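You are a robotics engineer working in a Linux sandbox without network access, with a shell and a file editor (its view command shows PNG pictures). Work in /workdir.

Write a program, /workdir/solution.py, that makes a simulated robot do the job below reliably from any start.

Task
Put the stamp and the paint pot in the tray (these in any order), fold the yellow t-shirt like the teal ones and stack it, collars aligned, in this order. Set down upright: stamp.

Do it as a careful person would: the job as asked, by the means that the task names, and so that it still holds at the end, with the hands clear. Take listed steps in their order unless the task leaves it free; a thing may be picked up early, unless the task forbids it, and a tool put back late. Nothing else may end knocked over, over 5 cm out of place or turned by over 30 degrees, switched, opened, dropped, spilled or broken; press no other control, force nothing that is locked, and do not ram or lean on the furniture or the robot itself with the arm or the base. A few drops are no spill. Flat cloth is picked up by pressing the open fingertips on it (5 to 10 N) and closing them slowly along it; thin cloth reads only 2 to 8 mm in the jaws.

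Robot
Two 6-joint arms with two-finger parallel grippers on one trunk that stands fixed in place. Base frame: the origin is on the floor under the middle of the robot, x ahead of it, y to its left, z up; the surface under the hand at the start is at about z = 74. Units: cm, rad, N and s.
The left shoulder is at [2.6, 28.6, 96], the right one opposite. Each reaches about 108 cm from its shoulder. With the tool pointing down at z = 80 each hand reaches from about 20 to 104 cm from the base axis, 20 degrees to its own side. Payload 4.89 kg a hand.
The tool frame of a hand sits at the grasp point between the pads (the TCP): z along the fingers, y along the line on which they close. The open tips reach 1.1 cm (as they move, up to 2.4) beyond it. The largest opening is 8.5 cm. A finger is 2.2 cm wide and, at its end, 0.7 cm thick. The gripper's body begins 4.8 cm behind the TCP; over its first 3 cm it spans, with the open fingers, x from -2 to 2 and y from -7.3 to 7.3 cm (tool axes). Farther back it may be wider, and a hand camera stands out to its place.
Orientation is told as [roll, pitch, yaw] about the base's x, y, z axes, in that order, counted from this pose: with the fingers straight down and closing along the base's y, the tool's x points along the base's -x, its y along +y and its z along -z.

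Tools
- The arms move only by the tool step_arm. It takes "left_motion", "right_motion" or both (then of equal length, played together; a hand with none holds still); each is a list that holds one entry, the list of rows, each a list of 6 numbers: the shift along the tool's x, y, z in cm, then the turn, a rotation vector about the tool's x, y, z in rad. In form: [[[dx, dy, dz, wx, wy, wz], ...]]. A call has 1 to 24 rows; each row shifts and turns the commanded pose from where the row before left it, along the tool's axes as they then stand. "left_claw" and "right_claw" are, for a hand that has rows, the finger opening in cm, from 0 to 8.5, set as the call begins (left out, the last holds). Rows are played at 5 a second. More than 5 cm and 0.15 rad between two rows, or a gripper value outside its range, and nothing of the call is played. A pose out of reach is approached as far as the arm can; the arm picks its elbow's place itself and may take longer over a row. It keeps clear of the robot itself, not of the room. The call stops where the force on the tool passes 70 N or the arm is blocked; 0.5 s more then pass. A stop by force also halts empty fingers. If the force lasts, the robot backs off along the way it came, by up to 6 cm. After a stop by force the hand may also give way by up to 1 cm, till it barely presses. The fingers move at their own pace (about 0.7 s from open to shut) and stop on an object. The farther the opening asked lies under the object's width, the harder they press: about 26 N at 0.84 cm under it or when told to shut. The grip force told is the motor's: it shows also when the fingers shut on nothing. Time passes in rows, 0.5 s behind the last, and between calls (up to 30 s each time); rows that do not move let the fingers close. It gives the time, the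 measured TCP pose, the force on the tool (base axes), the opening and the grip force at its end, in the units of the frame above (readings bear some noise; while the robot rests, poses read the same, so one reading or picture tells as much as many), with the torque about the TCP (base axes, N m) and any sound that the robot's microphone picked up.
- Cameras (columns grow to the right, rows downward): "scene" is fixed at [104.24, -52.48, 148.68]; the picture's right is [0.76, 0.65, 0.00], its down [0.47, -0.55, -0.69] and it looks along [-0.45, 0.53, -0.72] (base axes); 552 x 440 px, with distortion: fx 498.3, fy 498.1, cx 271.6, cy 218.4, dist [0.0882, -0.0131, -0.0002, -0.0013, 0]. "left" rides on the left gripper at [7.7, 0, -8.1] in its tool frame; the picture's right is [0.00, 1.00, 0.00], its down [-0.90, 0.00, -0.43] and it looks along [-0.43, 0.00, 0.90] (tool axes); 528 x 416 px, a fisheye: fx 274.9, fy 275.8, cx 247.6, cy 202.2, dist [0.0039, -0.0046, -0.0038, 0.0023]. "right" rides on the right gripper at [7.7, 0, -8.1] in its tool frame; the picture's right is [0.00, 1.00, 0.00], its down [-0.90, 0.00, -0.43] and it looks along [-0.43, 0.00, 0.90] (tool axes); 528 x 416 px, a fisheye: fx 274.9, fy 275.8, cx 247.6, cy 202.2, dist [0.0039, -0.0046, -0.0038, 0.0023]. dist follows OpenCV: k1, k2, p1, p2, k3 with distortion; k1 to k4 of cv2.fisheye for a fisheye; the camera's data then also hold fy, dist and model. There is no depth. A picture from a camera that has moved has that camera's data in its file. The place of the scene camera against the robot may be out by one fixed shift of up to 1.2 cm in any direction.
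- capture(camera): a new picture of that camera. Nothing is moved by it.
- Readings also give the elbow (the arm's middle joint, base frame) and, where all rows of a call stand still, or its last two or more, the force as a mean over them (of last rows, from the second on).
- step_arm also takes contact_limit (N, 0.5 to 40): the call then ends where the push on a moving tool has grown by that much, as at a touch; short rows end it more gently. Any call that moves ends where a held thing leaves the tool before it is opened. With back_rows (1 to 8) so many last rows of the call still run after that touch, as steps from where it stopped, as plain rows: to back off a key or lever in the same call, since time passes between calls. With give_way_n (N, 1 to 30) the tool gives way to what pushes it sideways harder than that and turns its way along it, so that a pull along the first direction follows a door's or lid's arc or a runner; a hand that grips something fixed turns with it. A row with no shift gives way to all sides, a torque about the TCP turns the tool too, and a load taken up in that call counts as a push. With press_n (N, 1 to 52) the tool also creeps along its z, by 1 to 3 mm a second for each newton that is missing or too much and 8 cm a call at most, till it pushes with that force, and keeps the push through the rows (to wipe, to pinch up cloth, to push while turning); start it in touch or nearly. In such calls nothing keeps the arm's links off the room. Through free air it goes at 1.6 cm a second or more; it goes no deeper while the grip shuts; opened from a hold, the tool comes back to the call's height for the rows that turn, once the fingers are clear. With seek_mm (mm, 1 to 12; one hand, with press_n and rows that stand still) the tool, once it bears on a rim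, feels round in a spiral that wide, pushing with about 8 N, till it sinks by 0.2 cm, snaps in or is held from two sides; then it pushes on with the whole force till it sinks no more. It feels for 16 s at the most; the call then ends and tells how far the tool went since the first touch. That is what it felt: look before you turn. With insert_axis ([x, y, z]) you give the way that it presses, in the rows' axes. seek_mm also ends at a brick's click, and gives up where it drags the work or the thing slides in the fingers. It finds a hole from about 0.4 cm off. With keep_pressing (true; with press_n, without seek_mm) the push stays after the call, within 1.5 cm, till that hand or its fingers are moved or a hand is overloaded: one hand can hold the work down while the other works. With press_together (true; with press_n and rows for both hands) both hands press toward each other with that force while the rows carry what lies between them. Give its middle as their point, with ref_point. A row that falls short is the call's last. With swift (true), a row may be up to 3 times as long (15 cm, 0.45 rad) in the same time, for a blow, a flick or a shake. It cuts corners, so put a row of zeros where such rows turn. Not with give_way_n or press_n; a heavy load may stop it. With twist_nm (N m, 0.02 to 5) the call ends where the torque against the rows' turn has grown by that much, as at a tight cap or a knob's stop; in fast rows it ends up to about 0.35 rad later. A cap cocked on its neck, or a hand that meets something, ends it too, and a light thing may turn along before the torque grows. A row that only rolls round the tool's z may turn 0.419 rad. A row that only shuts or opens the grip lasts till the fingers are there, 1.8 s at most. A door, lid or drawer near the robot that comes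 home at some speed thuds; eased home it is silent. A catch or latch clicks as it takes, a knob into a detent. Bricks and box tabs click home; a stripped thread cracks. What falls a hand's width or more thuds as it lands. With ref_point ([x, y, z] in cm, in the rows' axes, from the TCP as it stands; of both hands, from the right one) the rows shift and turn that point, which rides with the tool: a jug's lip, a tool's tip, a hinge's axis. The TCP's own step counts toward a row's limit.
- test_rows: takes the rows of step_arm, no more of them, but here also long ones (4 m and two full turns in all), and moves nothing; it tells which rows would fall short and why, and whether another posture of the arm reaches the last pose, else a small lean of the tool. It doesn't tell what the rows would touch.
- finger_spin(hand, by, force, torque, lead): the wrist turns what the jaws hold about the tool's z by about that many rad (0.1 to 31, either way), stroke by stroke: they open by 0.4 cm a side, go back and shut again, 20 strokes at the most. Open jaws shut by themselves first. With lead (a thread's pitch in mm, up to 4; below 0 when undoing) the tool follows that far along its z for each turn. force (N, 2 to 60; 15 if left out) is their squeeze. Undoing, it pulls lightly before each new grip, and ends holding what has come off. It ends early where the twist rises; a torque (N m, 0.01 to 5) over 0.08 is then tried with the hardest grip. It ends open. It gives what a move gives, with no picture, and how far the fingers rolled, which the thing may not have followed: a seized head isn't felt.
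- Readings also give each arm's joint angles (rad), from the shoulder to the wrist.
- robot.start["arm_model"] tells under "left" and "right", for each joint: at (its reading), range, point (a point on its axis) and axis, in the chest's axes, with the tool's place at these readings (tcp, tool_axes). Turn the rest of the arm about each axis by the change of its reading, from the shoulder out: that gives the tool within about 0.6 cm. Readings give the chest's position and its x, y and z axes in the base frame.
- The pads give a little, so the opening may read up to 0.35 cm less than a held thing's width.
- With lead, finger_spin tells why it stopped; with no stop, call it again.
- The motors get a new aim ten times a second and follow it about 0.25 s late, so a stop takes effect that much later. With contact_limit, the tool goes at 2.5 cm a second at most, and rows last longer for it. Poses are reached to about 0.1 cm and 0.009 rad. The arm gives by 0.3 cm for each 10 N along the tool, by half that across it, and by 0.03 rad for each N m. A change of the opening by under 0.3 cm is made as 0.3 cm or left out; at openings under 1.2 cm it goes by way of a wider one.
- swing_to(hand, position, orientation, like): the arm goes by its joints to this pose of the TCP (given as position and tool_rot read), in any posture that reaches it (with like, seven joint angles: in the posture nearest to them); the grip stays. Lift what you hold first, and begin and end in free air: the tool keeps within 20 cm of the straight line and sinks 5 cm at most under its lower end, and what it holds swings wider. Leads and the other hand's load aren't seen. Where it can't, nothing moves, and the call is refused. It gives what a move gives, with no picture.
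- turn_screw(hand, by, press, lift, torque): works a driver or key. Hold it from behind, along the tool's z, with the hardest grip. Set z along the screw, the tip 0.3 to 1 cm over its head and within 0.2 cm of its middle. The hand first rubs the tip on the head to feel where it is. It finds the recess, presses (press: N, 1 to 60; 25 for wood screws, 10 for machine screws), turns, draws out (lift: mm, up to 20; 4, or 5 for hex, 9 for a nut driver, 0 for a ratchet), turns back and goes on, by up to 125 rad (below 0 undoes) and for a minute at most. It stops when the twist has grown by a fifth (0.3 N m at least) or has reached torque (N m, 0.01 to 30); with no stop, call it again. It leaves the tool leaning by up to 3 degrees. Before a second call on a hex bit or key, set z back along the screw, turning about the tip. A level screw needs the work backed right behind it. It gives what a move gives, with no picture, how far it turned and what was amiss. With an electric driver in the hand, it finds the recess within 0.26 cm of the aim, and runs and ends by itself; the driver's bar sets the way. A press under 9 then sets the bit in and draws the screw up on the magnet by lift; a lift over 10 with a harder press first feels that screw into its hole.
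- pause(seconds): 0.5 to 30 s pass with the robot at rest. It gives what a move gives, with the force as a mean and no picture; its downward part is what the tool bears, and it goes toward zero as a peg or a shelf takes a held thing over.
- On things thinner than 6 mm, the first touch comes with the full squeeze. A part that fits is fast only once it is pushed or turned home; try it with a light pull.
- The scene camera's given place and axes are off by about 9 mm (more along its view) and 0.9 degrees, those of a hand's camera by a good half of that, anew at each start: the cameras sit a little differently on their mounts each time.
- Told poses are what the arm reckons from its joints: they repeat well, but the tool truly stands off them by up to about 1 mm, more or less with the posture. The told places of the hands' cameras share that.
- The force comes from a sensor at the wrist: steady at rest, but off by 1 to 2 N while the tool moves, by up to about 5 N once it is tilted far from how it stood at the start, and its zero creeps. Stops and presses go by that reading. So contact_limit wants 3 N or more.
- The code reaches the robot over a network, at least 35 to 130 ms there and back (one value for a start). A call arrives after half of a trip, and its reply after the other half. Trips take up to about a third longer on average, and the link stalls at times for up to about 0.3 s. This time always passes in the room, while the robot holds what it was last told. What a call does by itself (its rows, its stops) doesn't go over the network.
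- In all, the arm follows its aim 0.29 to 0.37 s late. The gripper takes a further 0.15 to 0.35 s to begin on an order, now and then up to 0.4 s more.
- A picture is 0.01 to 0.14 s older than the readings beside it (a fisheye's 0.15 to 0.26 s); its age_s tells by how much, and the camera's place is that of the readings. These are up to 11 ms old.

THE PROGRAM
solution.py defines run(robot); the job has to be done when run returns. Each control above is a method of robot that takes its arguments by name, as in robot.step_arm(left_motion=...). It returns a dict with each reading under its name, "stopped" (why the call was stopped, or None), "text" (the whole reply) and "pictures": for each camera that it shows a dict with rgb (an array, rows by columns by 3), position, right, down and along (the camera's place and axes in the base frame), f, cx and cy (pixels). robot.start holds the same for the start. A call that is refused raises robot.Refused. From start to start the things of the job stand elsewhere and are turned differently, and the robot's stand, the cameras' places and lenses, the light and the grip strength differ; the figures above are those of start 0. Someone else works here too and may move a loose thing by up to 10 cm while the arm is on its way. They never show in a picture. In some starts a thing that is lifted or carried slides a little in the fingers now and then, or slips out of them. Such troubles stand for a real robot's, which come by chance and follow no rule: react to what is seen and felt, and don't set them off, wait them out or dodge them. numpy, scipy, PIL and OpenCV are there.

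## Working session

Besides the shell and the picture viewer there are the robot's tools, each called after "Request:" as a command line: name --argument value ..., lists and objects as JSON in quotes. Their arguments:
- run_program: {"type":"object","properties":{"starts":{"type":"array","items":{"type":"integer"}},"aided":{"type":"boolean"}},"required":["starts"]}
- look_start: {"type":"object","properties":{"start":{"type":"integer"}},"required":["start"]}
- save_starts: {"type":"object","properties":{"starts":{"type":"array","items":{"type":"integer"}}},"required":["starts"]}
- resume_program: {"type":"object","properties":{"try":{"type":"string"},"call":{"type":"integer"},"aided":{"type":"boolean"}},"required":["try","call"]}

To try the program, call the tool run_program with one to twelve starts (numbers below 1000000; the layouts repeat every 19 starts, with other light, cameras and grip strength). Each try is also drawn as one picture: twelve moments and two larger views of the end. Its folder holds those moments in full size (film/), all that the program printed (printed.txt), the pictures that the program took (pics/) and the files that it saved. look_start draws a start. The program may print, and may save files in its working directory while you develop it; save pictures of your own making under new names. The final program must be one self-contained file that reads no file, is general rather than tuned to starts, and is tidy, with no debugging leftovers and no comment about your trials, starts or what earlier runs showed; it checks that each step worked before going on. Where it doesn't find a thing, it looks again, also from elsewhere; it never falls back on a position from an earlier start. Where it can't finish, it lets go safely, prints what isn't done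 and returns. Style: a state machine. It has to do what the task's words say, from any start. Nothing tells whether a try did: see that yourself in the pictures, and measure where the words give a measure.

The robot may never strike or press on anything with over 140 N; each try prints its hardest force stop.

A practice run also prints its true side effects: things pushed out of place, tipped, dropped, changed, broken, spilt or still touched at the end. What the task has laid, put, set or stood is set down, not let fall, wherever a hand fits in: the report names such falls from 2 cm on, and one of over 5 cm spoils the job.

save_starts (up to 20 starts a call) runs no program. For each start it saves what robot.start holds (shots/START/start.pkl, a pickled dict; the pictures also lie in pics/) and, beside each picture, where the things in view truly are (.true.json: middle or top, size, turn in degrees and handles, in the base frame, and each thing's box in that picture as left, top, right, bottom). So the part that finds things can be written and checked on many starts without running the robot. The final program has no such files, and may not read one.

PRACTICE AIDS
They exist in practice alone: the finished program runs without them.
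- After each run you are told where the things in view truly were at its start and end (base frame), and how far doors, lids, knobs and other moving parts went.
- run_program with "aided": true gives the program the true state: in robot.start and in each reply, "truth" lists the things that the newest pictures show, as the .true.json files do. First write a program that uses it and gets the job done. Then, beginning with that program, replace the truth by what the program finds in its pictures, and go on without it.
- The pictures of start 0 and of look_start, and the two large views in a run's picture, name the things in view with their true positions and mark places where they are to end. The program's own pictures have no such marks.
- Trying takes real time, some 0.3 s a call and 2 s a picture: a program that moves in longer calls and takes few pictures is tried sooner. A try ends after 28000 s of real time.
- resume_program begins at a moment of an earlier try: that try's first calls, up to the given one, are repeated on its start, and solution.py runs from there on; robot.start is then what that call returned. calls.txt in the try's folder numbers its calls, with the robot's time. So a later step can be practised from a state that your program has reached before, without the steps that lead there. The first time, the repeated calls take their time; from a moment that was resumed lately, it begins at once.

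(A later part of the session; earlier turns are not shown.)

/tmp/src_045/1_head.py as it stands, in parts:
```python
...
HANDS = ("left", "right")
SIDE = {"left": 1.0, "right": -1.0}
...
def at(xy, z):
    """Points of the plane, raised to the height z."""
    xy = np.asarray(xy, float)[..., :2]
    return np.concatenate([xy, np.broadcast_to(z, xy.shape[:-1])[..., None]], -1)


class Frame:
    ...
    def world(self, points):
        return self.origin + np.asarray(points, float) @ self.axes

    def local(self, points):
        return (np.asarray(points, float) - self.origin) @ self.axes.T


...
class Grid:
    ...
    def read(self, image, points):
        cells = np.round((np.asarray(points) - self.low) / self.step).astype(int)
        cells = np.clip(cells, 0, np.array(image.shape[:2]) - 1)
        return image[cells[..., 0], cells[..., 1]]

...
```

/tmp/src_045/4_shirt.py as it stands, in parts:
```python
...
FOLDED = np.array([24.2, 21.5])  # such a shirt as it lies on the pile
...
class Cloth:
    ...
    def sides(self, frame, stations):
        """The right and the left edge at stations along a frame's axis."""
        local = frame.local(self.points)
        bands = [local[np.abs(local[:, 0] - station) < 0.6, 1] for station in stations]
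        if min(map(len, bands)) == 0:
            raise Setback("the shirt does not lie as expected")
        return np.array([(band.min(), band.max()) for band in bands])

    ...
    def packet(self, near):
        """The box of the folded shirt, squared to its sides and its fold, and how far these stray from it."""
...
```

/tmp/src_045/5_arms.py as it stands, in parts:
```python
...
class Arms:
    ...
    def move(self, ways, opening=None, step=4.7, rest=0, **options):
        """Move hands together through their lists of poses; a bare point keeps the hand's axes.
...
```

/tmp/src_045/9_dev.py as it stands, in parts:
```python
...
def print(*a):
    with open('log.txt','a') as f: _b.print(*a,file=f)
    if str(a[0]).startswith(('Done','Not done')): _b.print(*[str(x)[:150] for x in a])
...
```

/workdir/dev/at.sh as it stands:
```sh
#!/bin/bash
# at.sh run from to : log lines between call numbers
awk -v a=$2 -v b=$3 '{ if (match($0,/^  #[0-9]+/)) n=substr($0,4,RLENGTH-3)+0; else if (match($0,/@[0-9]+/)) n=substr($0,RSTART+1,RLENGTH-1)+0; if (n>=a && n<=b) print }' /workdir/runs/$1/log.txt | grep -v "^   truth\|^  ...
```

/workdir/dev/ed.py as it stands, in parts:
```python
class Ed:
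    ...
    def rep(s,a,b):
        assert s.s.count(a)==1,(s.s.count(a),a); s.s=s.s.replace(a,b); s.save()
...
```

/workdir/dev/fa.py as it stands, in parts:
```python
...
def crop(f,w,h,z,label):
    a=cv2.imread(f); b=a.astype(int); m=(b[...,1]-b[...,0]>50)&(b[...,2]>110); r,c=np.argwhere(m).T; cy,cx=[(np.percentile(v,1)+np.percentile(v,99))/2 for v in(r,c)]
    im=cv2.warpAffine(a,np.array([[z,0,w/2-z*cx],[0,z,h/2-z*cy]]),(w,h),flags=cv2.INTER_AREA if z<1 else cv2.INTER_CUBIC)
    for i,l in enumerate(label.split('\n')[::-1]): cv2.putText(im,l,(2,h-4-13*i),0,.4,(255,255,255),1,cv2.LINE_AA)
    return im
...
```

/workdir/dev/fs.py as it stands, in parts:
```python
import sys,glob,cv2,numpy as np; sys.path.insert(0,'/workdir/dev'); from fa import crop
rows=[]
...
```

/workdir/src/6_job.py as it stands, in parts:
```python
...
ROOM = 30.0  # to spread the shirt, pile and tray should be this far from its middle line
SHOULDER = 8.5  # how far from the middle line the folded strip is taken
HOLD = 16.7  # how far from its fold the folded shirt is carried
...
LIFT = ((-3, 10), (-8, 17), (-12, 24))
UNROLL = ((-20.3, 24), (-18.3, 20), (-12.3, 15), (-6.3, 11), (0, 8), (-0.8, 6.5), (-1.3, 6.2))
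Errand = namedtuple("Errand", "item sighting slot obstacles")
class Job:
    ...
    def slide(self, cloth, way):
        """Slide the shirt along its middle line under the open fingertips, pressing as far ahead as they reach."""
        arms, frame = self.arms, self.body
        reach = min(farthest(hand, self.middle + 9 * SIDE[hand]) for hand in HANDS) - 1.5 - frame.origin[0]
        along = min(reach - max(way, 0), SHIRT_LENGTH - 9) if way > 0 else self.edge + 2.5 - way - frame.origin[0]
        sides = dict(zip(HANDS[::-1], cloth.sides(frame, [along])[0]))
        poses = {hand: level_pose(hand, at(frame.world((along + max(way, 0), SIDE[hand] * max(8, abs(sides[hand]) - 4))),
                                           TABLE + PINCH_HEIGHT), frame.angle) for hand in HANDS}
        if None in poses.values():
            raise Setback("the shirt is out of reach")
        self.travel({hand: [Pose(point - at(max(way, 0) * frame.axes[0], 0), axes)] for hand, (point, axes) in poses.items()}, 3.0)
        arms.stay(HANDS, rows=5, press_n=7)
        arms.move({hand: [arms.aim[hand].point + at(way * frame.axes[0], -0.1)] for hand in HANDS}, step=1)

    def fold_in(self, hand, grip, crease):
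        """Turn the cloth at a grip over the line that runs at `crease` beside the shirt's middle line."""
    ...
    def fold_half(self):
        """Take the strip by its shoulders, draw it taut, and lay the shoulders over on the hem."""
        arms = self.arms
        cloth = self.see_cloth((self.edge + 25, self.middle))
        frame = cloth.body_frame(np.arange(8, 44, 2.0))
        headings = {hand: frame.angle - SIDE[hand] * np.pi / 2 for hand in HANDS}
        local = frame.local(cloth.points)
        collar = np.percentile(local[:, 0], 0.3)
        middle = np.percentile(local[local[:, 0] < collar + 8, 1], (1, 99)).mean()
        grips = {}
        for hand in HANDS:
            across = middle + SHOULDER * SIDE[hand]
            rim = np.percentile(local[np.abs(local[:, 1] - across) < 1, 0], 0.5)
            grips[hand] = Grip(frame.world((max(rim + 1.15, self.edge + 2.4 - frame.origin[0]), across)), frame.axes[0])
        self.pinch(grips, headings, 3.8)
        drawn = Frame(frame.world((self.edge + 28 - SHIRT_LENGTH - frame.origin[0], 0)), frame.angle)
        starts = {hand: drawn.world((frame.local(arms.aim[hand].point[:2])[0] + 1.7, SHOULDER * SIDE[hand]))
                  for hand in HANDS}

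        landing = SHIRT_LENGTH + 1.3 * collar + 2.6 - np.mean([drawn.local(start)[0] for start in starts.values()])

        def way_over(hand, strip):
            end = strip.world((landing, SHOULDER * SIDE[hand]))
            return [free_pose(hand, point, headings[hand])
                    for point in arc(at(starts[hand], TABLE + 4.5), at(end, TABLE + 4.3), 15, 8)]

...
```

View /workdir/viz/a.png

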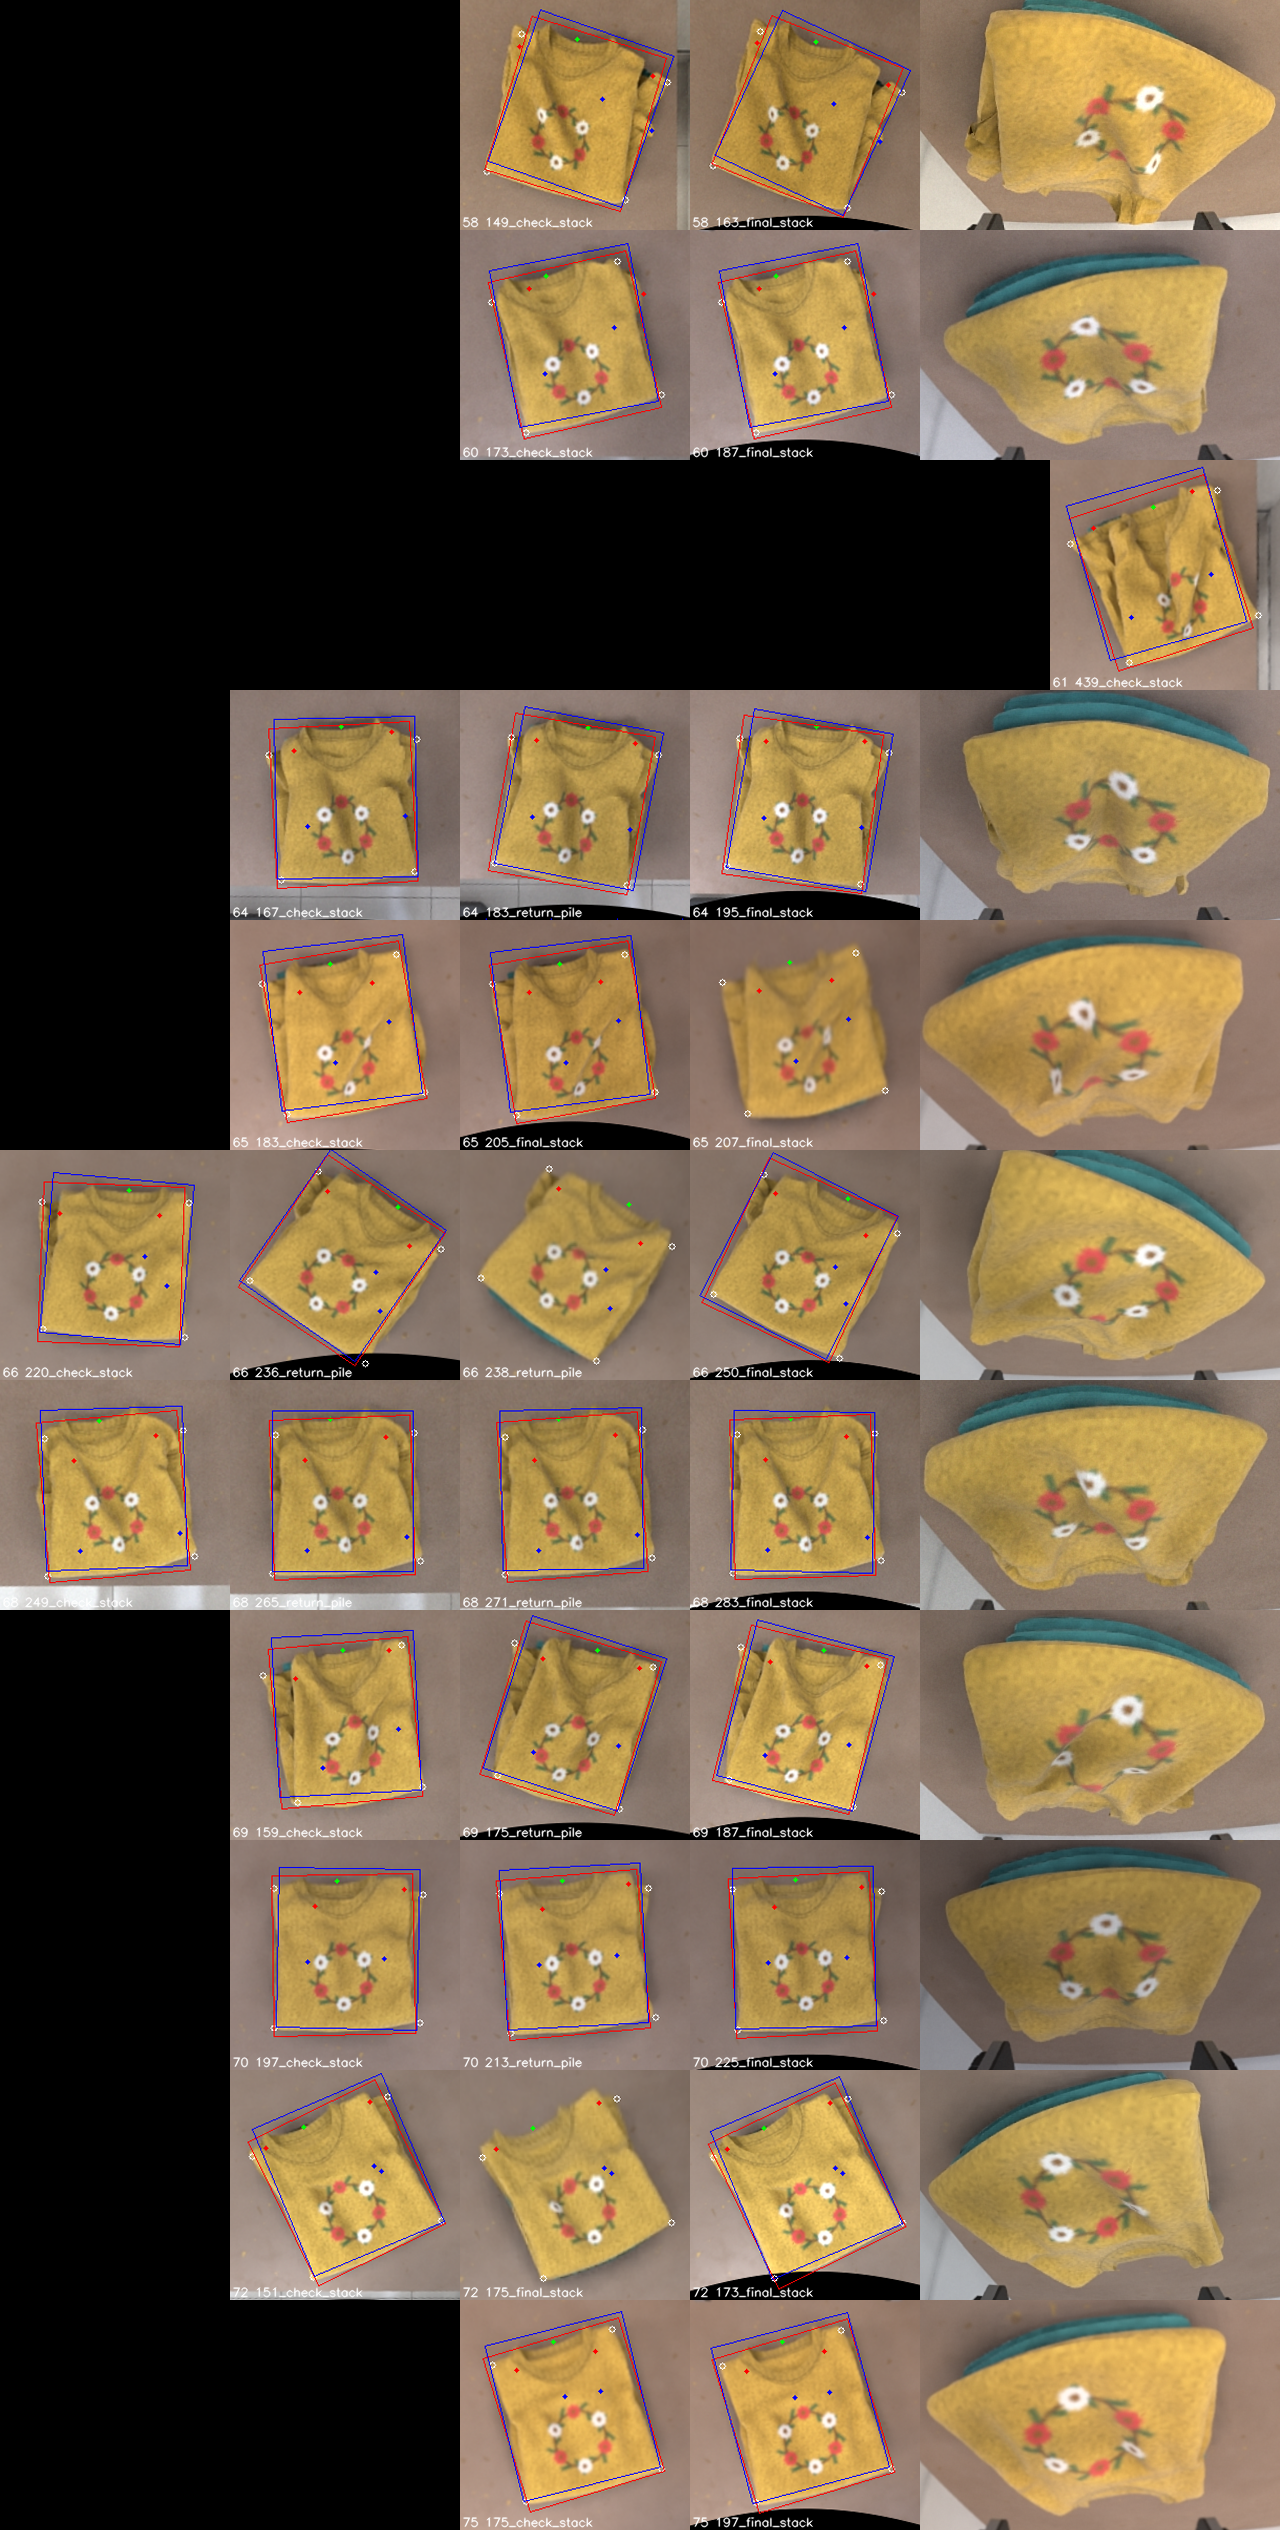

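```bash
cd /workdir && grep -B7 -A6 "move was stopped" runs/045_start67/log.txt | grep -v truth | cut -c1-330; echo; dev/at.sh 045_start61 148 154 | cut -c1-200; grep "cloth c15[04]" runs/045_start61/log.txt; dev/at.sh 045_start61 426 439 F | cut -c1-200; for r in runs/045_*; do echo -n "${r: -2} "; grep -A4 "== check_stack" $r/log.txt | grep -o "top_z': [0-9.]*" | tr '\n' ' '; grep -A4 "== check_packet" $r/log.txt | grep -o "top_z': [0-9.]*" | tr '\n' ' ';  grep -A9 "== check_stack" $r/log.txt | grep "   packet" | cut -c9- | tr '\n' ' '; echo; done
```

```text
   cloth c259_fold_sides.png area 820 whole True print 0 cam [ 64.6   8.  127.4]
  #260 [577 +3.8 r6] l [86.8 15.2 77.1] F[0.4 0.3 3.7] g3.01 r [86.7 -1.  77. ] F[-0.7 -0.3  7.8] g3.01 
  #261 [580 +2.3 r14] l [86.9 15.2 77.1] F[-1.3  0.7  7.2] g3.01 r [86.7 -1.  76.9] F[-0.1 -0.3  8.3] g3.01 press_n 
  #262 [583 +3.0 r19] l [98.9 15.3 77. ] F[-2.3  0.1  8.4] g3.01 r [98.5 -1.  76.7] F[-1.8 -0.6  7.1] g3.07 
 == fold_sides @262 t=583 real 3177 
  #263 [584 +1.3 r6] l [95.8 15.2 88.6] F[0.7 0.1 0.6] g3.01 
  #264 [586 +1.5 r5] l [95.8 15.2 88.7] F[-0.6  0.4  1.4] g8.53 r [92.4 -1.7 87.6] F[-0.3 -0.5  0.2] g2.94 stopped in row 3 (right hand): the held thing left the tool; the commanded pose is now the
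fold_sides: a move was stopped: stopped in row 3 (right hand): the held thing left the tool; the commanded pose is now the measured one
  #265 [589 +3.9 r2] l [ 56.1  41.4 106. ] F[0.  0.4 0. ] g8.53 
  #266 [592 +2.9 r2] r [ 55.9 -26.4 106. ] F[ 0.1 -0.1 -0.2] g2.94 
 == make_room @266 t=592 real 3192 
 == gather @266 t=592 real 3192 
  #267 [596 +3.9 r2] l [ 72.6   1.5 121.8] F[0.  0.5 1. ] g8.53 r [ 55.9 -32.4 106. ] F[ 0.2  0.2 -0.1] g2.94 

 #148 l [87.4 25.7 82.4] g3.0 r [87. 8.3 82.4] g3.04 
 == check_packet @148 t=312 real 1737 
 #149 l [81.6 20.7 109.6] g8.51 r [56.1 -20. 105.8] g3.04 
 packet [74.9 17.] [22.8 21.7] 6 size/stray/fill/centre/collar [0.76, 0.32, 0.25, 0.73, -0.47]
 == fetch_pile @150 t=316 real 1742 
 #151 l [56. 54.5 105.9] g8.51 r [85.1 -23.4 111.8] g8.51 
 pile [85.8 -23.5] 18.0 goal [85.8 -23.5] 18.0
 == stack @152 t=319 real 1746 
 #153 l [79.2 16.9 110.4] g8.51 r [56. -20. 106.] g8.51 
 == make_room @154 t=323 real 1750 
 == gather @154 t=323 real 1750 
   cloth c150_check_packet.png area 488 whole True print 10 cam [ 75.4  20.9 119.1]
   cloth c154_stack.png area 487 whole True print 10 cam [ 72.4  17.2 119.6]
 == stack @426 t=952 real 4868 
 #427 l [79.8 18.7 110.5] F[-1. 0.8 0.4] g8.51 r [56. -20. 106.] F[0.6 -0.1 0.1] g8.51 
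 packet [75.7 18.8] [23.1 21.6] 3 size/stray/fill/centre/collar [0.6, 0.78, 0.77, 0.03, -0.02]
 #429 l [80.2 29.4 77.6] F[-0.9 -0.4 0.9] g5.05 r [81.5 8.5 77.5] F[0.6 0.1 -0.2] g5.05 
 #430 l [80.2 29.3 76.9] F[-1.1 0.1 0.7] g5.05 r [81.5 8.7 76.7] F[0.7 0.2 1.6] g5.05 press_n 
 #431 l [80.3 28.3 76.7] F[-1.2 0.8 2.9] g2.44 r [81.5 9.7 76.8] F[0.7 -1.8 5.] g2.28 press_n 
 #432 l [80.4 28.1 76.7] F[-1.9 1.4 5.8] g2.44 r [81.5 9.7 76.8] F[0.7 -1.3 6.1] g2.28 press_n 
 #433 l [80.3 28.1 76.6] F[-2.2 -0.8 8.3] g0.36 r [81.5 9.9 77.] F[0. 2. 8.] g0.73 press_n 
 #434 l [67.2 -8. 98.9] F[-0.4 -2.1 0.8] g0.33 r [72. -26.1 99.1] F[1.9 1.4 -0.7] g0.59 
 #435 l [85.3 -13.7 81.2] F[-0.3 -1.6 1.1] g0.33 r [91.3 -31.8 81.5] F[3. 1. 2.7] g0.59 
 #436 l [85.3 -13.7 81.2] F[-0.6 -2.2 1.2] g2.51 r [91.3 -31.8 81.4] F[1.9 1. 0.4] g2.48 
 #437 l [84.4 -10.9 85.1] F[-0.4 -1.7 0.2] g2.51 r [92.2 -34.6 85.4] F[1.6 0.9 0.2] g2.48 
 == check_stack @437 t=978 real 4990 
 #438 l [55.9 54.4 105.7] F[-0.6 0.3 0.1] g2.51 r [84.8 -23.3 111.] F[0.3 -0.3 0.2] g8.51 
 == shift_shirt @439 t=983 real 4994 
58 top_z': 82.9 top_z': 78.8 t [ 87.3 -22.4] [23.8 22.4] -15 size/stray/fill/centre/collar [0.47, 0.89, 0.29, 0.8, 0.24] 
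60 top_z': 82.1 top_z': 78.1 t [ 77.6 -35. ] [23.1 20.7] 13 size/stray/fill/centre/collar [0.6, 0.75, 0.18, 0.7, 0.22] 
61 top_z': 82.4 top_z': 78.6 top_z': 79.4 top_z': 78.5 
64 top_z': 82.3 top_z': 78.4 t [ 72.1 -45.8] [23.3 20.9] 4 size/stray/fill/centre/collar [0.49, 0.74, 0.32, 0.33, 0.43] 
65 top_z': 82.0 top_z': 78.0 t [ 79.4 -39.6] [23.1 22.3] 11 size/stray/fill/centre/collar [0.58, 0.57, 0.51, 0.86, 0.2] 
66 top_z': 82.4 top_z': 77.9 t [ 88.2 -28.6] [22.2 21.9] -2 size/stray/fill/centre/collar [1.06, 0.62, 0.09, 0.08, 0.82] 
67 top_z': 77.5 top_z': 78.1 
68 top_z': 82.2 top_z': 78.6 t [ 83.5 -35.3] [23.5 22.4] 6 size/stray/fill/centre/collar [0.47, 0.85, 0.59, 0.45, 0.53] 
69 top_z': 82.2 top_z': 78.3 t [ 86.  -32.8] [23.4 20.9] 8 size/stray/fill/centre/collar [0.42, 0.84, 0.31, 0.19, 0.37] 
70 top_z': 81.7 top_z': 77.5 t [ 90.8 -25.4] [22.9 20.9] -1 size/stray/fill/centre/collar [0.68, 0.89, 0.09, 0.15, 0.66] 
72 top_z': 82.0 top_z': 77.9 t [ 81.1 -36.3] [23.  20.7] 26 size/stray/fill/centre/collar [0.61, 0.68, -0.1, 0.51, 0.22] 
75 top_z': 81.7 top_z': 77.7 t [ 83.8 -35. ] [23.4 20.4] 15 size/stray/fill/centre/collar [0.58, 0.57, 0.24, 0.06, 0.27] 
```

```bash
cd /workdir && python3 - <<'E'
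import re,glob
for f in sorted(glob.glob('runs/039_*/log.txt')+glob.glob('runs/04[45]*/log.txt')):
    L=open(f).read().split('\n')
    for i,l in enumerate(L):
        if l.startswith(' == stack'):
            seg=[]
            for m in L[i+1:]:
                if m.startswith(' == '): break
                if m.startswith('  #'): seg.append(re.findall(r' g([0-9.]+)',m))
            if len(seg)>6: print(f[5:16],*['/'.join(s) for s in seg[3:8]])
        if l.startswith(' == fold_half') and '045' in f:
            seg=[]
            for m in L[i+1:]:
                if m.startswith(' == '): break
                if m.startswith('  #'): seg.append(re.findall(r' g([0-9.]+)',m))
            print('      half',f[5:16],l.split()[2],*['/'.join(s) for s in seg[3:-2]])
E
python3 dev/fa.py s start67:183 start67:349 start61:89 start68:153 2>&1 | tail -3; sed -n 1,40p dev/fa.py
```

```text
039_start39 2.44/2.2 2.44/2.2 0.61/0.67 0.32/0.49 0.35/0.49
039_start40 2.44/2.41 2.44/2.44 0.63/0.63 0.23/0.56 0.23/0.56
039_start43 2.16/2.39 2.16/2.39 0.6/0.8 0.48/0.69 0.48/0.71
039_start44 2.41/2.35 2.44/2.35 0.53/0.73 0.45/0.67 0.45/0.67
039_start52 2.37/2.3 2.37/2.3 0.61/0.67 0.58/0.64 0.58/0.64
039_start55 2.4/2.4 2.4/2.4 0.77/0.71 0.71/0.65 0.71/0.65
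044_start54 2.39/2.24 2.43/2.24 0.84/0.87 0.8/0.76 0.8/0.76
      half 045_start58 @117 0.0/0.36 4.32 4.36 4.36 0.4 0.4/0.36 0.4/0.36
045_start58 2.44/2.44 2.44/2.44 0.85/0.4 0.75/0.36 0.81/0.36
      half 045_start60 @145 0.39/0.36 0.27/0.36 0.27/0.36
045_start60 2.43/2.31 2.43/2.37 0.72/0.87 0.63/0.81 0.63/0.81
      half 045_start61 @137 0.23/0.33 0.2/0.33 0.2/0.33
      half 045_start61 @300 0.0/0.33 4.32 4.36 4.39 0.36 0.36/0.33 0.36/0.33
      half 045_start61 @411 0.26/0.43 0.23/0.4 0.23/0.43
045_start61 2.44/2.28 2.44/2.28 0.36/0.73 0.33/0.59 0.33/0.59
      half 045_start64 @133 0.32/0.45 0.29/0.4 0.29/0.4
045_start64 2.24/2.27 2.24/2.27 0.48/0.64 0.35/0.56 0.35/0.56
      half 045_start65 @149 0.44/0.44 0.4/0.44 0.44/0.44
045_start65 2.43/2.43 2.43/2.43 0.32/0.8 0.29/0.65 0.29/0.65
      half 045_start66 @180 0.26/0.36 0.26/0.36 0.26/0.36
045_start66 2.41/2.44 2.41/2.44 0.82/0.82 0.36/0.76 0.36/0.76
      half 045_start67 @117 0.47/0.43 0.43/0.4 0.43/0.43
      half 045_start67 @391 0.43/0.47 0.43/0.43 0.43/0.47
      half 045_start68 @203 0.36/0.32 0.36/0.32 0.36/0.32
045_start68 2.39/2.2 2.39/2.2 0.68/0.68 0.36/0.61 0.36/0.61
      half 045_start69 @125 0.29/0.4 0.29/0.4 0.29/0.4
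045_start69 2.43/2.43 2.43/2.43 0.51/0.68 0.47/0.61 0.47/0.61
      half 045_start70 @157 0.29/0.44 0.29/0.44 0.29/0.44
045_start70 2.39/2.2 2.39/2.2 0.68/0.87 0.47/0.84 0.47/0.84
      half 045_start72 @117 0.27/0.32 0.27/0.32 0.27/0.32
045_start72 2.24/2.45 2.24/2.45 0.71/0.71 0.68/0.65 0.68/0.65
      half 045_start75 @141 0.3/0.42 0.3/0.42 0.3/0.42
045_start75 2.43/2.43 2.43/2.43 0.65/0.72 0.61/0.65 0.61/0.65
    run,n=s.split(':'); a=[a for a in attempts(glob.glob('/workdir/runs/*'+run)[-1]) if a['fold_half'] and f'c{n}' in a['fold_half'][0]][0]
                          ~~~~~~~~~~~~~~~~~~~~~~~~~~~~~~~~~~~~~~~~~~~~~~~~~~~~~~~~~~~~~~~~~~~~~~~~~~~~~~~~~~~~~~~~~~~~~~~~~~~~~~~~~~~~~~^^^
IndexError: list index out of range
"""all fold attempts: strip + packet (mode a) or each fold_sides step of given attempts (mode s)"""
import sys,glob,cv2,numpy as np,re
def crop(f,w,h,z,label):
    a=cv2.imread(f); b=a.astype(int); m=(b[...,1]-b[...,0]>50)&(b[...,2]>110); r,c=np.argwhere(m).T; cy,cx=[(np.percentile(v,1)+np.percentile(v,99))/2 for v in(r,c)]
    im=cv2.warpAffine(a,np.array([[z,0,w/2-z*cx],[0,z,h/2-z*cy]]),(w,h),flags=cv2.INTER_AREA if z<1 else cv2.INTER_CUBIC)
    for i,l in enumerate(label.split('\n')[::-1]): cv2.putText(im,l,(2,h-4-13*i),0,.4,(255,255,255),1,cv2.LINE_AA)
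    return im
def attempts(run):
    cs=sorted(glob.glob(run+'/c*_*.png')); out=[]; cur=None; log=open(run+'/log.txt').read()
    for c in cs:
        k=c.split('/')[-1][5:-4]
        if k=='inspect': cur=None
        if k in('fold_sides','fold_half','check_packet'):
            if cur is None: cur=dict(fold_sides=[],fold_half=[],check_packet=[],run=run); out.append(cur)
            cur[k].append(c)
            if k=='check_packet':
                m=re.search(re.escape(c.split('/')[-1])+r'.*\n   packet.*collar (.*)',log); cur['faults']=' '.join(f'{x:.1f}' for x in eval(m.group(1))) if m else '-'
    return out
if __name__=='__main__':
    mode=sys.argv[1]; tiles=[]
    if mode=='a':
        for run in sys.argv[2:]:
            for a in attempts(run):
                if not a['fold_half']: continue
                n=run.split('start')[1]+' '+a['fold_half'][0].split('/')[-1][1:4]
                tiles.append(np.hstack([crop(a['fold_half'][0],125,230,.7,n),crop(a['check_packet'][0],190,230,1.05,a['faults']) if a['check_packet'] else np.zeros((230,190,3),np.uint8)]))
        while len(tiles)%5: tiles.append(np.zeros_like(tiles[0]))
        cv2.imwrite('/workdir/viz/a.png',np.vstack([np.hstack(tiles[i:i+5]) for i in range(0,len(tiles),5)]))
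    else:
        rows=[]
        for s in sys.argv[2:]:
            run,n=s.split(':'); a=[a for a in attempts(glob.glob('/workdir/runs/*'+run)[-1]) if a['fold_half'] and f'c{n}' in a['fold_half'][0]][0]
            fs=a['fold_sides']; ims=[crop(f,240 if i<2 else 180,240,.72,run[-2:]+' '+f.split('/')[-1][1:4]) for i,f in enumerate(fs)]+[crop(f,190,240,1.05,a['faults']) for f in a['check_packet'][:1]]
            rows.append(np.hstack(ims))
        w=max(r.shape[1] for r in rows); cv2.imwrite('/workdir/viz/a.png',np.vstack([np.pad(r,((0,0),(0,w-r.shape[1]),(0,0))) for r in rows]))
```

```bash
cd /workdir && sed -i "s/if a\['fold_half'\] and f'c{n}' in a\['fold_half'\]\[0\]\]\[0\]/if int((a['fold_sides'] or a['fold_half'])[0].split('\/')[-1][1:4])>=int(n)][0]/" dev/fa.py && python3 dev/fa.py s start67:183 start67:349 start61:89 start68:153 start58:89
```

```text
(no output)
```

View /workdir/viz/a.png

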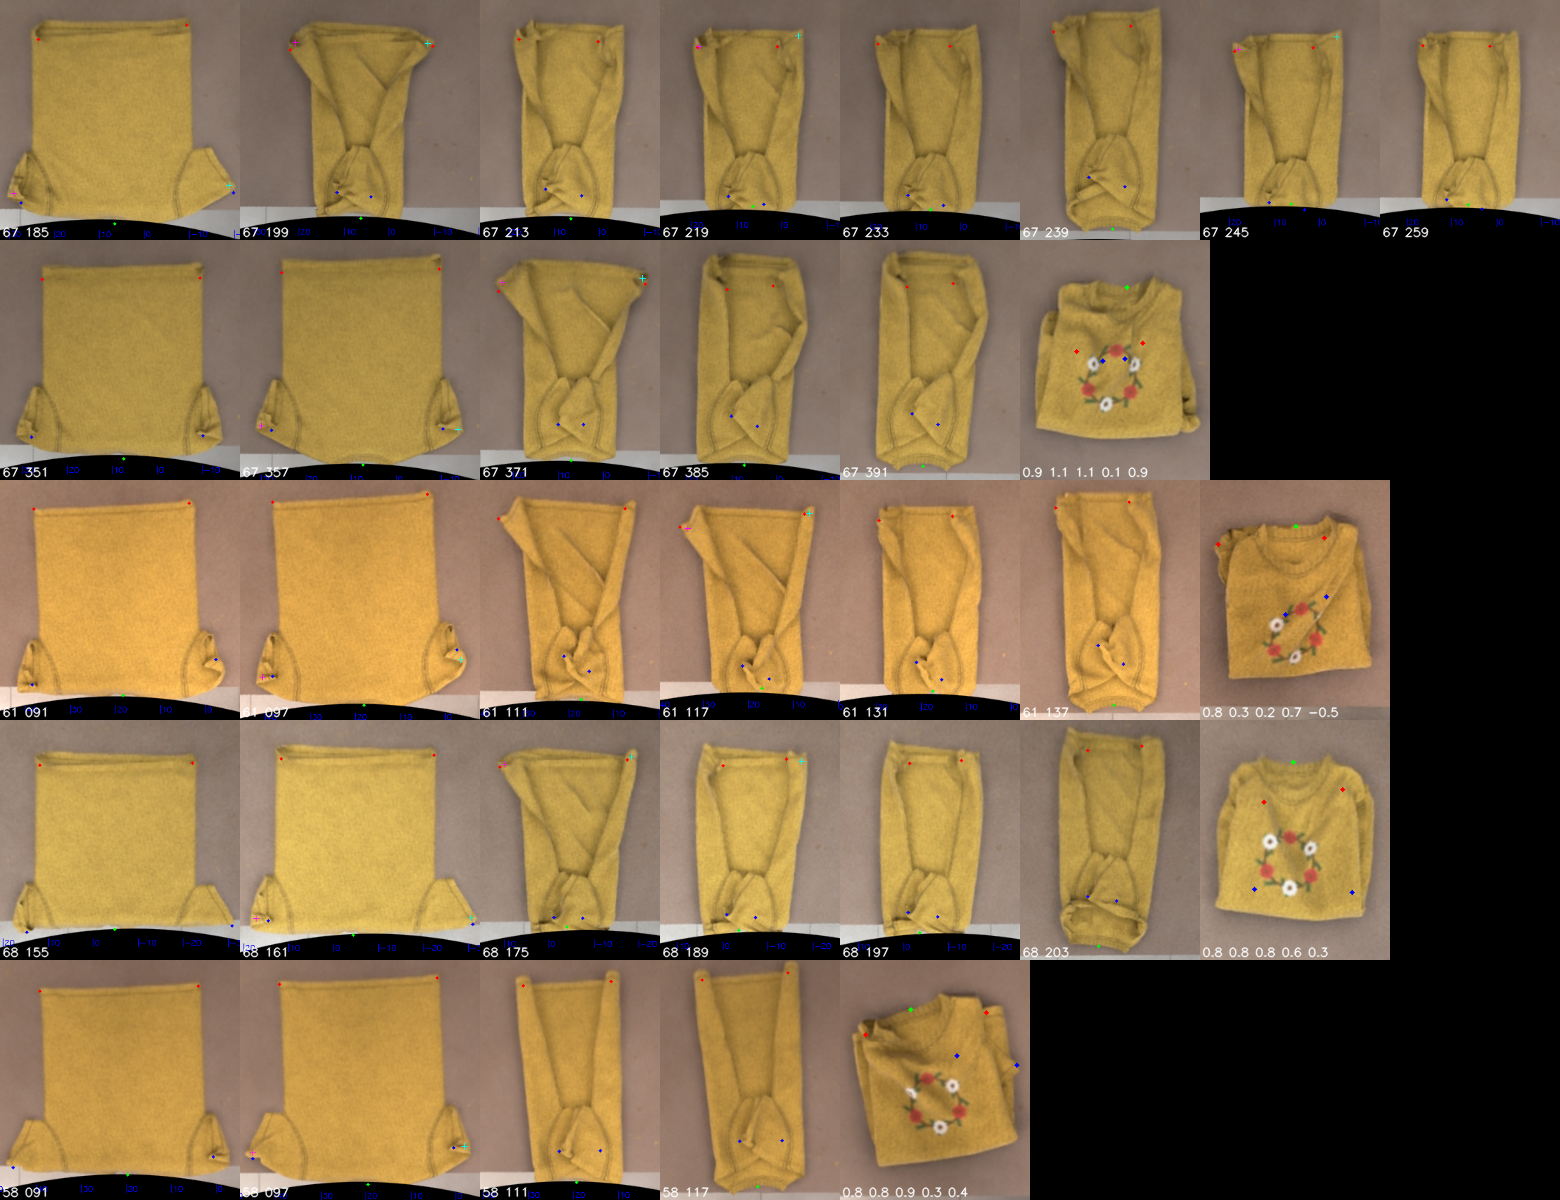

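```bash
cd /workdir && python3 - <<'E'
import sys; sys.path.insert(0,'/workdir/dev')
from ed import Ed
e=Ed('6_job.py')
e.rep('''        middle = np.percentile(local[local[:, 0] < collar + 8, 1], (1, 99)).mean()
        grips = {}
        for hand in HANDS:
            across = middle + SHOULDER * SIDE[hand]
''','''        creases = cloth.sides(frame, collar + np.arange(4, 7.1, 1.0)).mean(0)
        half = min(np.ptp(creases), FOLDED[1]) / 2 - SHOULDER_INSET
        grips = {}
        for hand in HANDS:
            across = creases.mean() + half * SIDE[hand]
''')
e.rep("[0] + 1.7, SHOULDER * SIDE[hand]))","[0] + 1.7, (half + 0.5) * SIDE[hand]))")
e.rep("strip.world((landing, SHOULDER * SIDE[hand]))","strip.world((landing, (half + 0.5) * SIDE[hand]))")
e.rep("SHOULDER = 8.5  # how far from the middle line the folded strip is taken","SHOULDER_INSET = 1.1  # how far within its creases the folded strip is taken")
e.rep('''        arms.move({hand: [arms.aim[hand].point + at(way * frame.axes[0], -0.1)] for hand in HANDS}, step=1)
''','''        arms.move({hand: [arms.aim[hand].point + at(way * frame.axes[0], -0.1)] for hand in HANDS}, step=1)
        arms.move({hand: [arms.aim[hand].point - 3 * arms.aim[hand].axes[:, 2]] for hand in HANDS}, 4.0, step=1)
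''')
e.rep("UNROLL = ((-20.3, 24), (-18.3, 20), (-12.3, 15), (-6.3, 11), (0, 8), (-0.8, 6.5), (-1.3, 6.2))","UNROLL = ((-19.7, 24), (-17.7, 20), (-11.7, 15), (-5.7, 11), (0.6, 8), (-0.2, 6.5), (-0.7, 6.2))")
E
cat dev/xhalf.py dev/lh.sh; dev/build.sh "{'stop':['gather','return_tray','shift_shirt'],'real':1500}"
```

```text
_shots=[]
def _shoot(job,tag):
    row=[]
    for cam in ('left','right','scene'):
        p=job.robot.r.capture(camera=cam)['pictures'][cam]
        if cam=='scene':
            c=np.mean([job.arms.aim[h].point for h in HANDS],0)-(5,0,3); A=np.stack([p[k] for k in('right','down','along')],1); v=(c-p['position'])@A; u=v[:2]/v[2]*p['f']+(p['cx'],p['cy'])
            im=cv2.warpAffine(p['rgb'],np.array([[1.6,0,160-1.6*u[0]],[0,1.6,110-1.6*u[1]]]),(320,220),flags=cv2.INTER_CUBIC)
        else: im=np.ascontiguousarray(p['rgb'][110:330,90:410])
        row.append(im)
    cv2.putText(row[0],tag,(3,14),0,.5,(255,0,0)); _shots.append(np.hstack(row)); cv2.imwrite('shots.png',np.vstack(_shots)[...,::-1])
_st=Arms.stay
_rel=Job.release
def _release(s,brushes,opening=3.0):
    if _D['state']!='fold_half': return _rel(s,brushes,opening)
    _shoot(s,'landed'); s.arms.stay(brushes,opening); _shoot(s,'open')
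    s.arms.move({h:[s.arms.aim[h].point+at(b,0.6)] for h,b in brushes.items()},step=2); _shoot(s,'brushed')
    s.arms.move({h:[s.arms.aim[h].point+5*UP] for h in brushes},step=2); _shoot(s,'up')
Job.release=_release
_pin=Job.pinch
def _pinch(s,*a,**k):
    _pin(s,*a,**k); _shoot(s,'pinched')
Job.pinch=_pinch
#!/bin/bash
cd /workdir; date; R=$(ls runs | tail -1); dev/at.sh $R 0 999 F | cut -c1-200 | grep -v "g8.5\|drift\|resume" | head -${1:-16}
python3 - runs/$R <<'P'
import sys,cv2,glob,numpy as np; sys.path.insert(0,'dev'); from fa import crop
a=cv2.imread(sys.argv[1]+'/shots.png'); rows=[a[i:i+220,:640] for i in range(0,a.shape[0],220)]
rows.append(np.hstack([crop(glob.glob(sys.argv[1]+'/c*check_packet.png')[0],320,220,1.3,''),np.zeros((220,320,3),np.uint8)]))
while len(rows)%2: rows.append(np.zeros_like(rows[0]))
cv2.imwrite('viz/a.png',np.vstack([np.hstack(rows[i:i+2]) for i in range(0,len(rows),2)]))
P
1673 solution.py
```

Request:
resume_program --try "039_start54" --call 146 --aided true

```text
start 54: the program ran to its end; ended at 436 s after 42 calls; force stops 0; side effects: market pile was pushed out of place; tee tray was pushed out of place; picture: runs/046_start54/film.png
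truly, at the start (base frame, cm): stamp middle [78.8, 8.8, 77.1], turned 14.0 degrees; tray top [79.1, 20.8, 74.4], turned 79.0 degrees; paint pot middle [85.1, 0.6, 76.7], turned 70.0 degrees; yellow t-shirt middle [85.2, -18.9, 77.0], its own corners (two of the hem, then the upper outer ends) [[77.5, -16.9, 74.2], [84.1, -21.8, 74.5], [84.0, -27.5, 74.1], [79.7, -10.0, 74.1]], the middle of its top edge [95.1, -21.4, 74.9], 18% lying open; tray middle [79.1, 20.8, 75.1], turned 79.0 degrees; folded teal t-shirt middle [85.6, -42.7, 77.1], turned -95.0 degrees; folded teal t-shirt middle [86.5, -44.0, 75.0], turned -97.0 degrees
truly, at the end (base frame, cm): stamp middle [78.4, 40.1, 77.5], turned 14.0 degrees; tray top [82.8, 39.1, 74.4], turned 79.0 degrees; paint pot middle [87.5, 38.2, 77.1], turned 70.0 degrees; yellow t-shirt middle [82.4, -36.3, 79.3], its own corners (two of the hem, then the upper outer ends) [[91.6, -25.8, 78.6], [92.3, -45.4, 78.4], [83.0, -44.7, 79.5], [84.4, -40.1, 79.7]], the middle of its top edge [94.2, -35.1, 78.7], 28% lying open; folded teal t-shirt middle [82.4, -35.8, 77.1], turned -87.0 degrees; folded teal t-shirt middle [83.5, -36.3, 75.0], turned -89.0 degrees; tray middle [82.8, 39.1, 75.1], turned 79.0 degrees
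Not done: the tray is not back in its place; the pile is not back in its place
```

```bash
cd /workdir; cat > dev/q.py <<'E'
"""strip, packet, stack and oblique view of each run"""
import sys,glob,cv2,numpy as np,re; sys.path.insert(0,'/workdir/dev'); from fa import crop
tiles=[]
for run in sys.argv[1:]:
    g=lambda k:sorted(glob.glob(run+'/c*'+k+'.png')); n=run.split('/')[-1].replace('start',''); log=open(run+'/log.txt').read()
    def faults(c):
        m=re.search(re.escape(c.split('/')[-1])+r'.*\n   packet.*?\] (\[.*?\]).*collar (.*)',log); return m.group(1)+'\n'+' '.join(f'{x:.1f}' for x in eval(m.group(2))) if m else '-'
    Z=np.zeros((260,240,3),np.uint8)
    if not g('fold_half'): continue
    fh=g('fold_half'); fh=fh[-3] if len(fh)>2 else fh[0]
    tiles.append(np.hstack([crop(fh,140,260,.8,n)]+[crop(c[-1],240,260,1.3,faults(c[-1])) if c else Z for c in (g('check_packet'),g('check_stack'))]))
while len(tiles)%3: tiles.append(np.zeros_like(tiles[0]))
cv2.imwrite('/workdir/viz/a.png',np.vstack([np.hstack(tiles[i:i+3]) for i in range(0,len(tiles),3)]))
E
R=$(ls -d runs/* | tail -1); grep "pinch\|#15[12] \|#17[3-5] " $R/log.txt | cut -c1-150; python3 dev/q.py runs/044_start54 $R
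```

```text
   pinch {'left': array([61.6,  8.1]), 'right': array([61.6, -9.2])}
  #151 [358 +5.6 r41] l [61.6  8.1 76.8] F[1.3 0.7 7.8] g0.34 r [61.5 -9.2 76.8] F[0.8 0.5 6.4] g0.42 press_n 
  #152 [363 +4.3 r24] l [63.9  8.6 93. ] F[ 0.  -0.7 -0.4] g0.27 r [64.  -9.6 93. ] F[-0.5 -0.2  0.4] g0.42 
  #173 [404 +1.2 r12] l [81.1  9.7 76.8] F[-0.1  1.3  6.6] g2.24 r [82.  -8.1 76.8] F[-1.  -2.5  6.8] g2.43 press_n 
  #174 [406 +1.9 r26] l [81.1  9.5 77. ] F[ 0.3 -3.5  9. ] g0.87 r [82.1 -7.9 77. ] F[-0.5  2.4  7.8] g0.91 press_n 
  #175 [413 +6.3 r69] l [ 66.4 -25.   98.7] F[ 1.4 -0.1 -0.3] g0.8 r [ 67.4 -43.   99.2] F[ 0.2 -0.3  0.6] g0.8 
```

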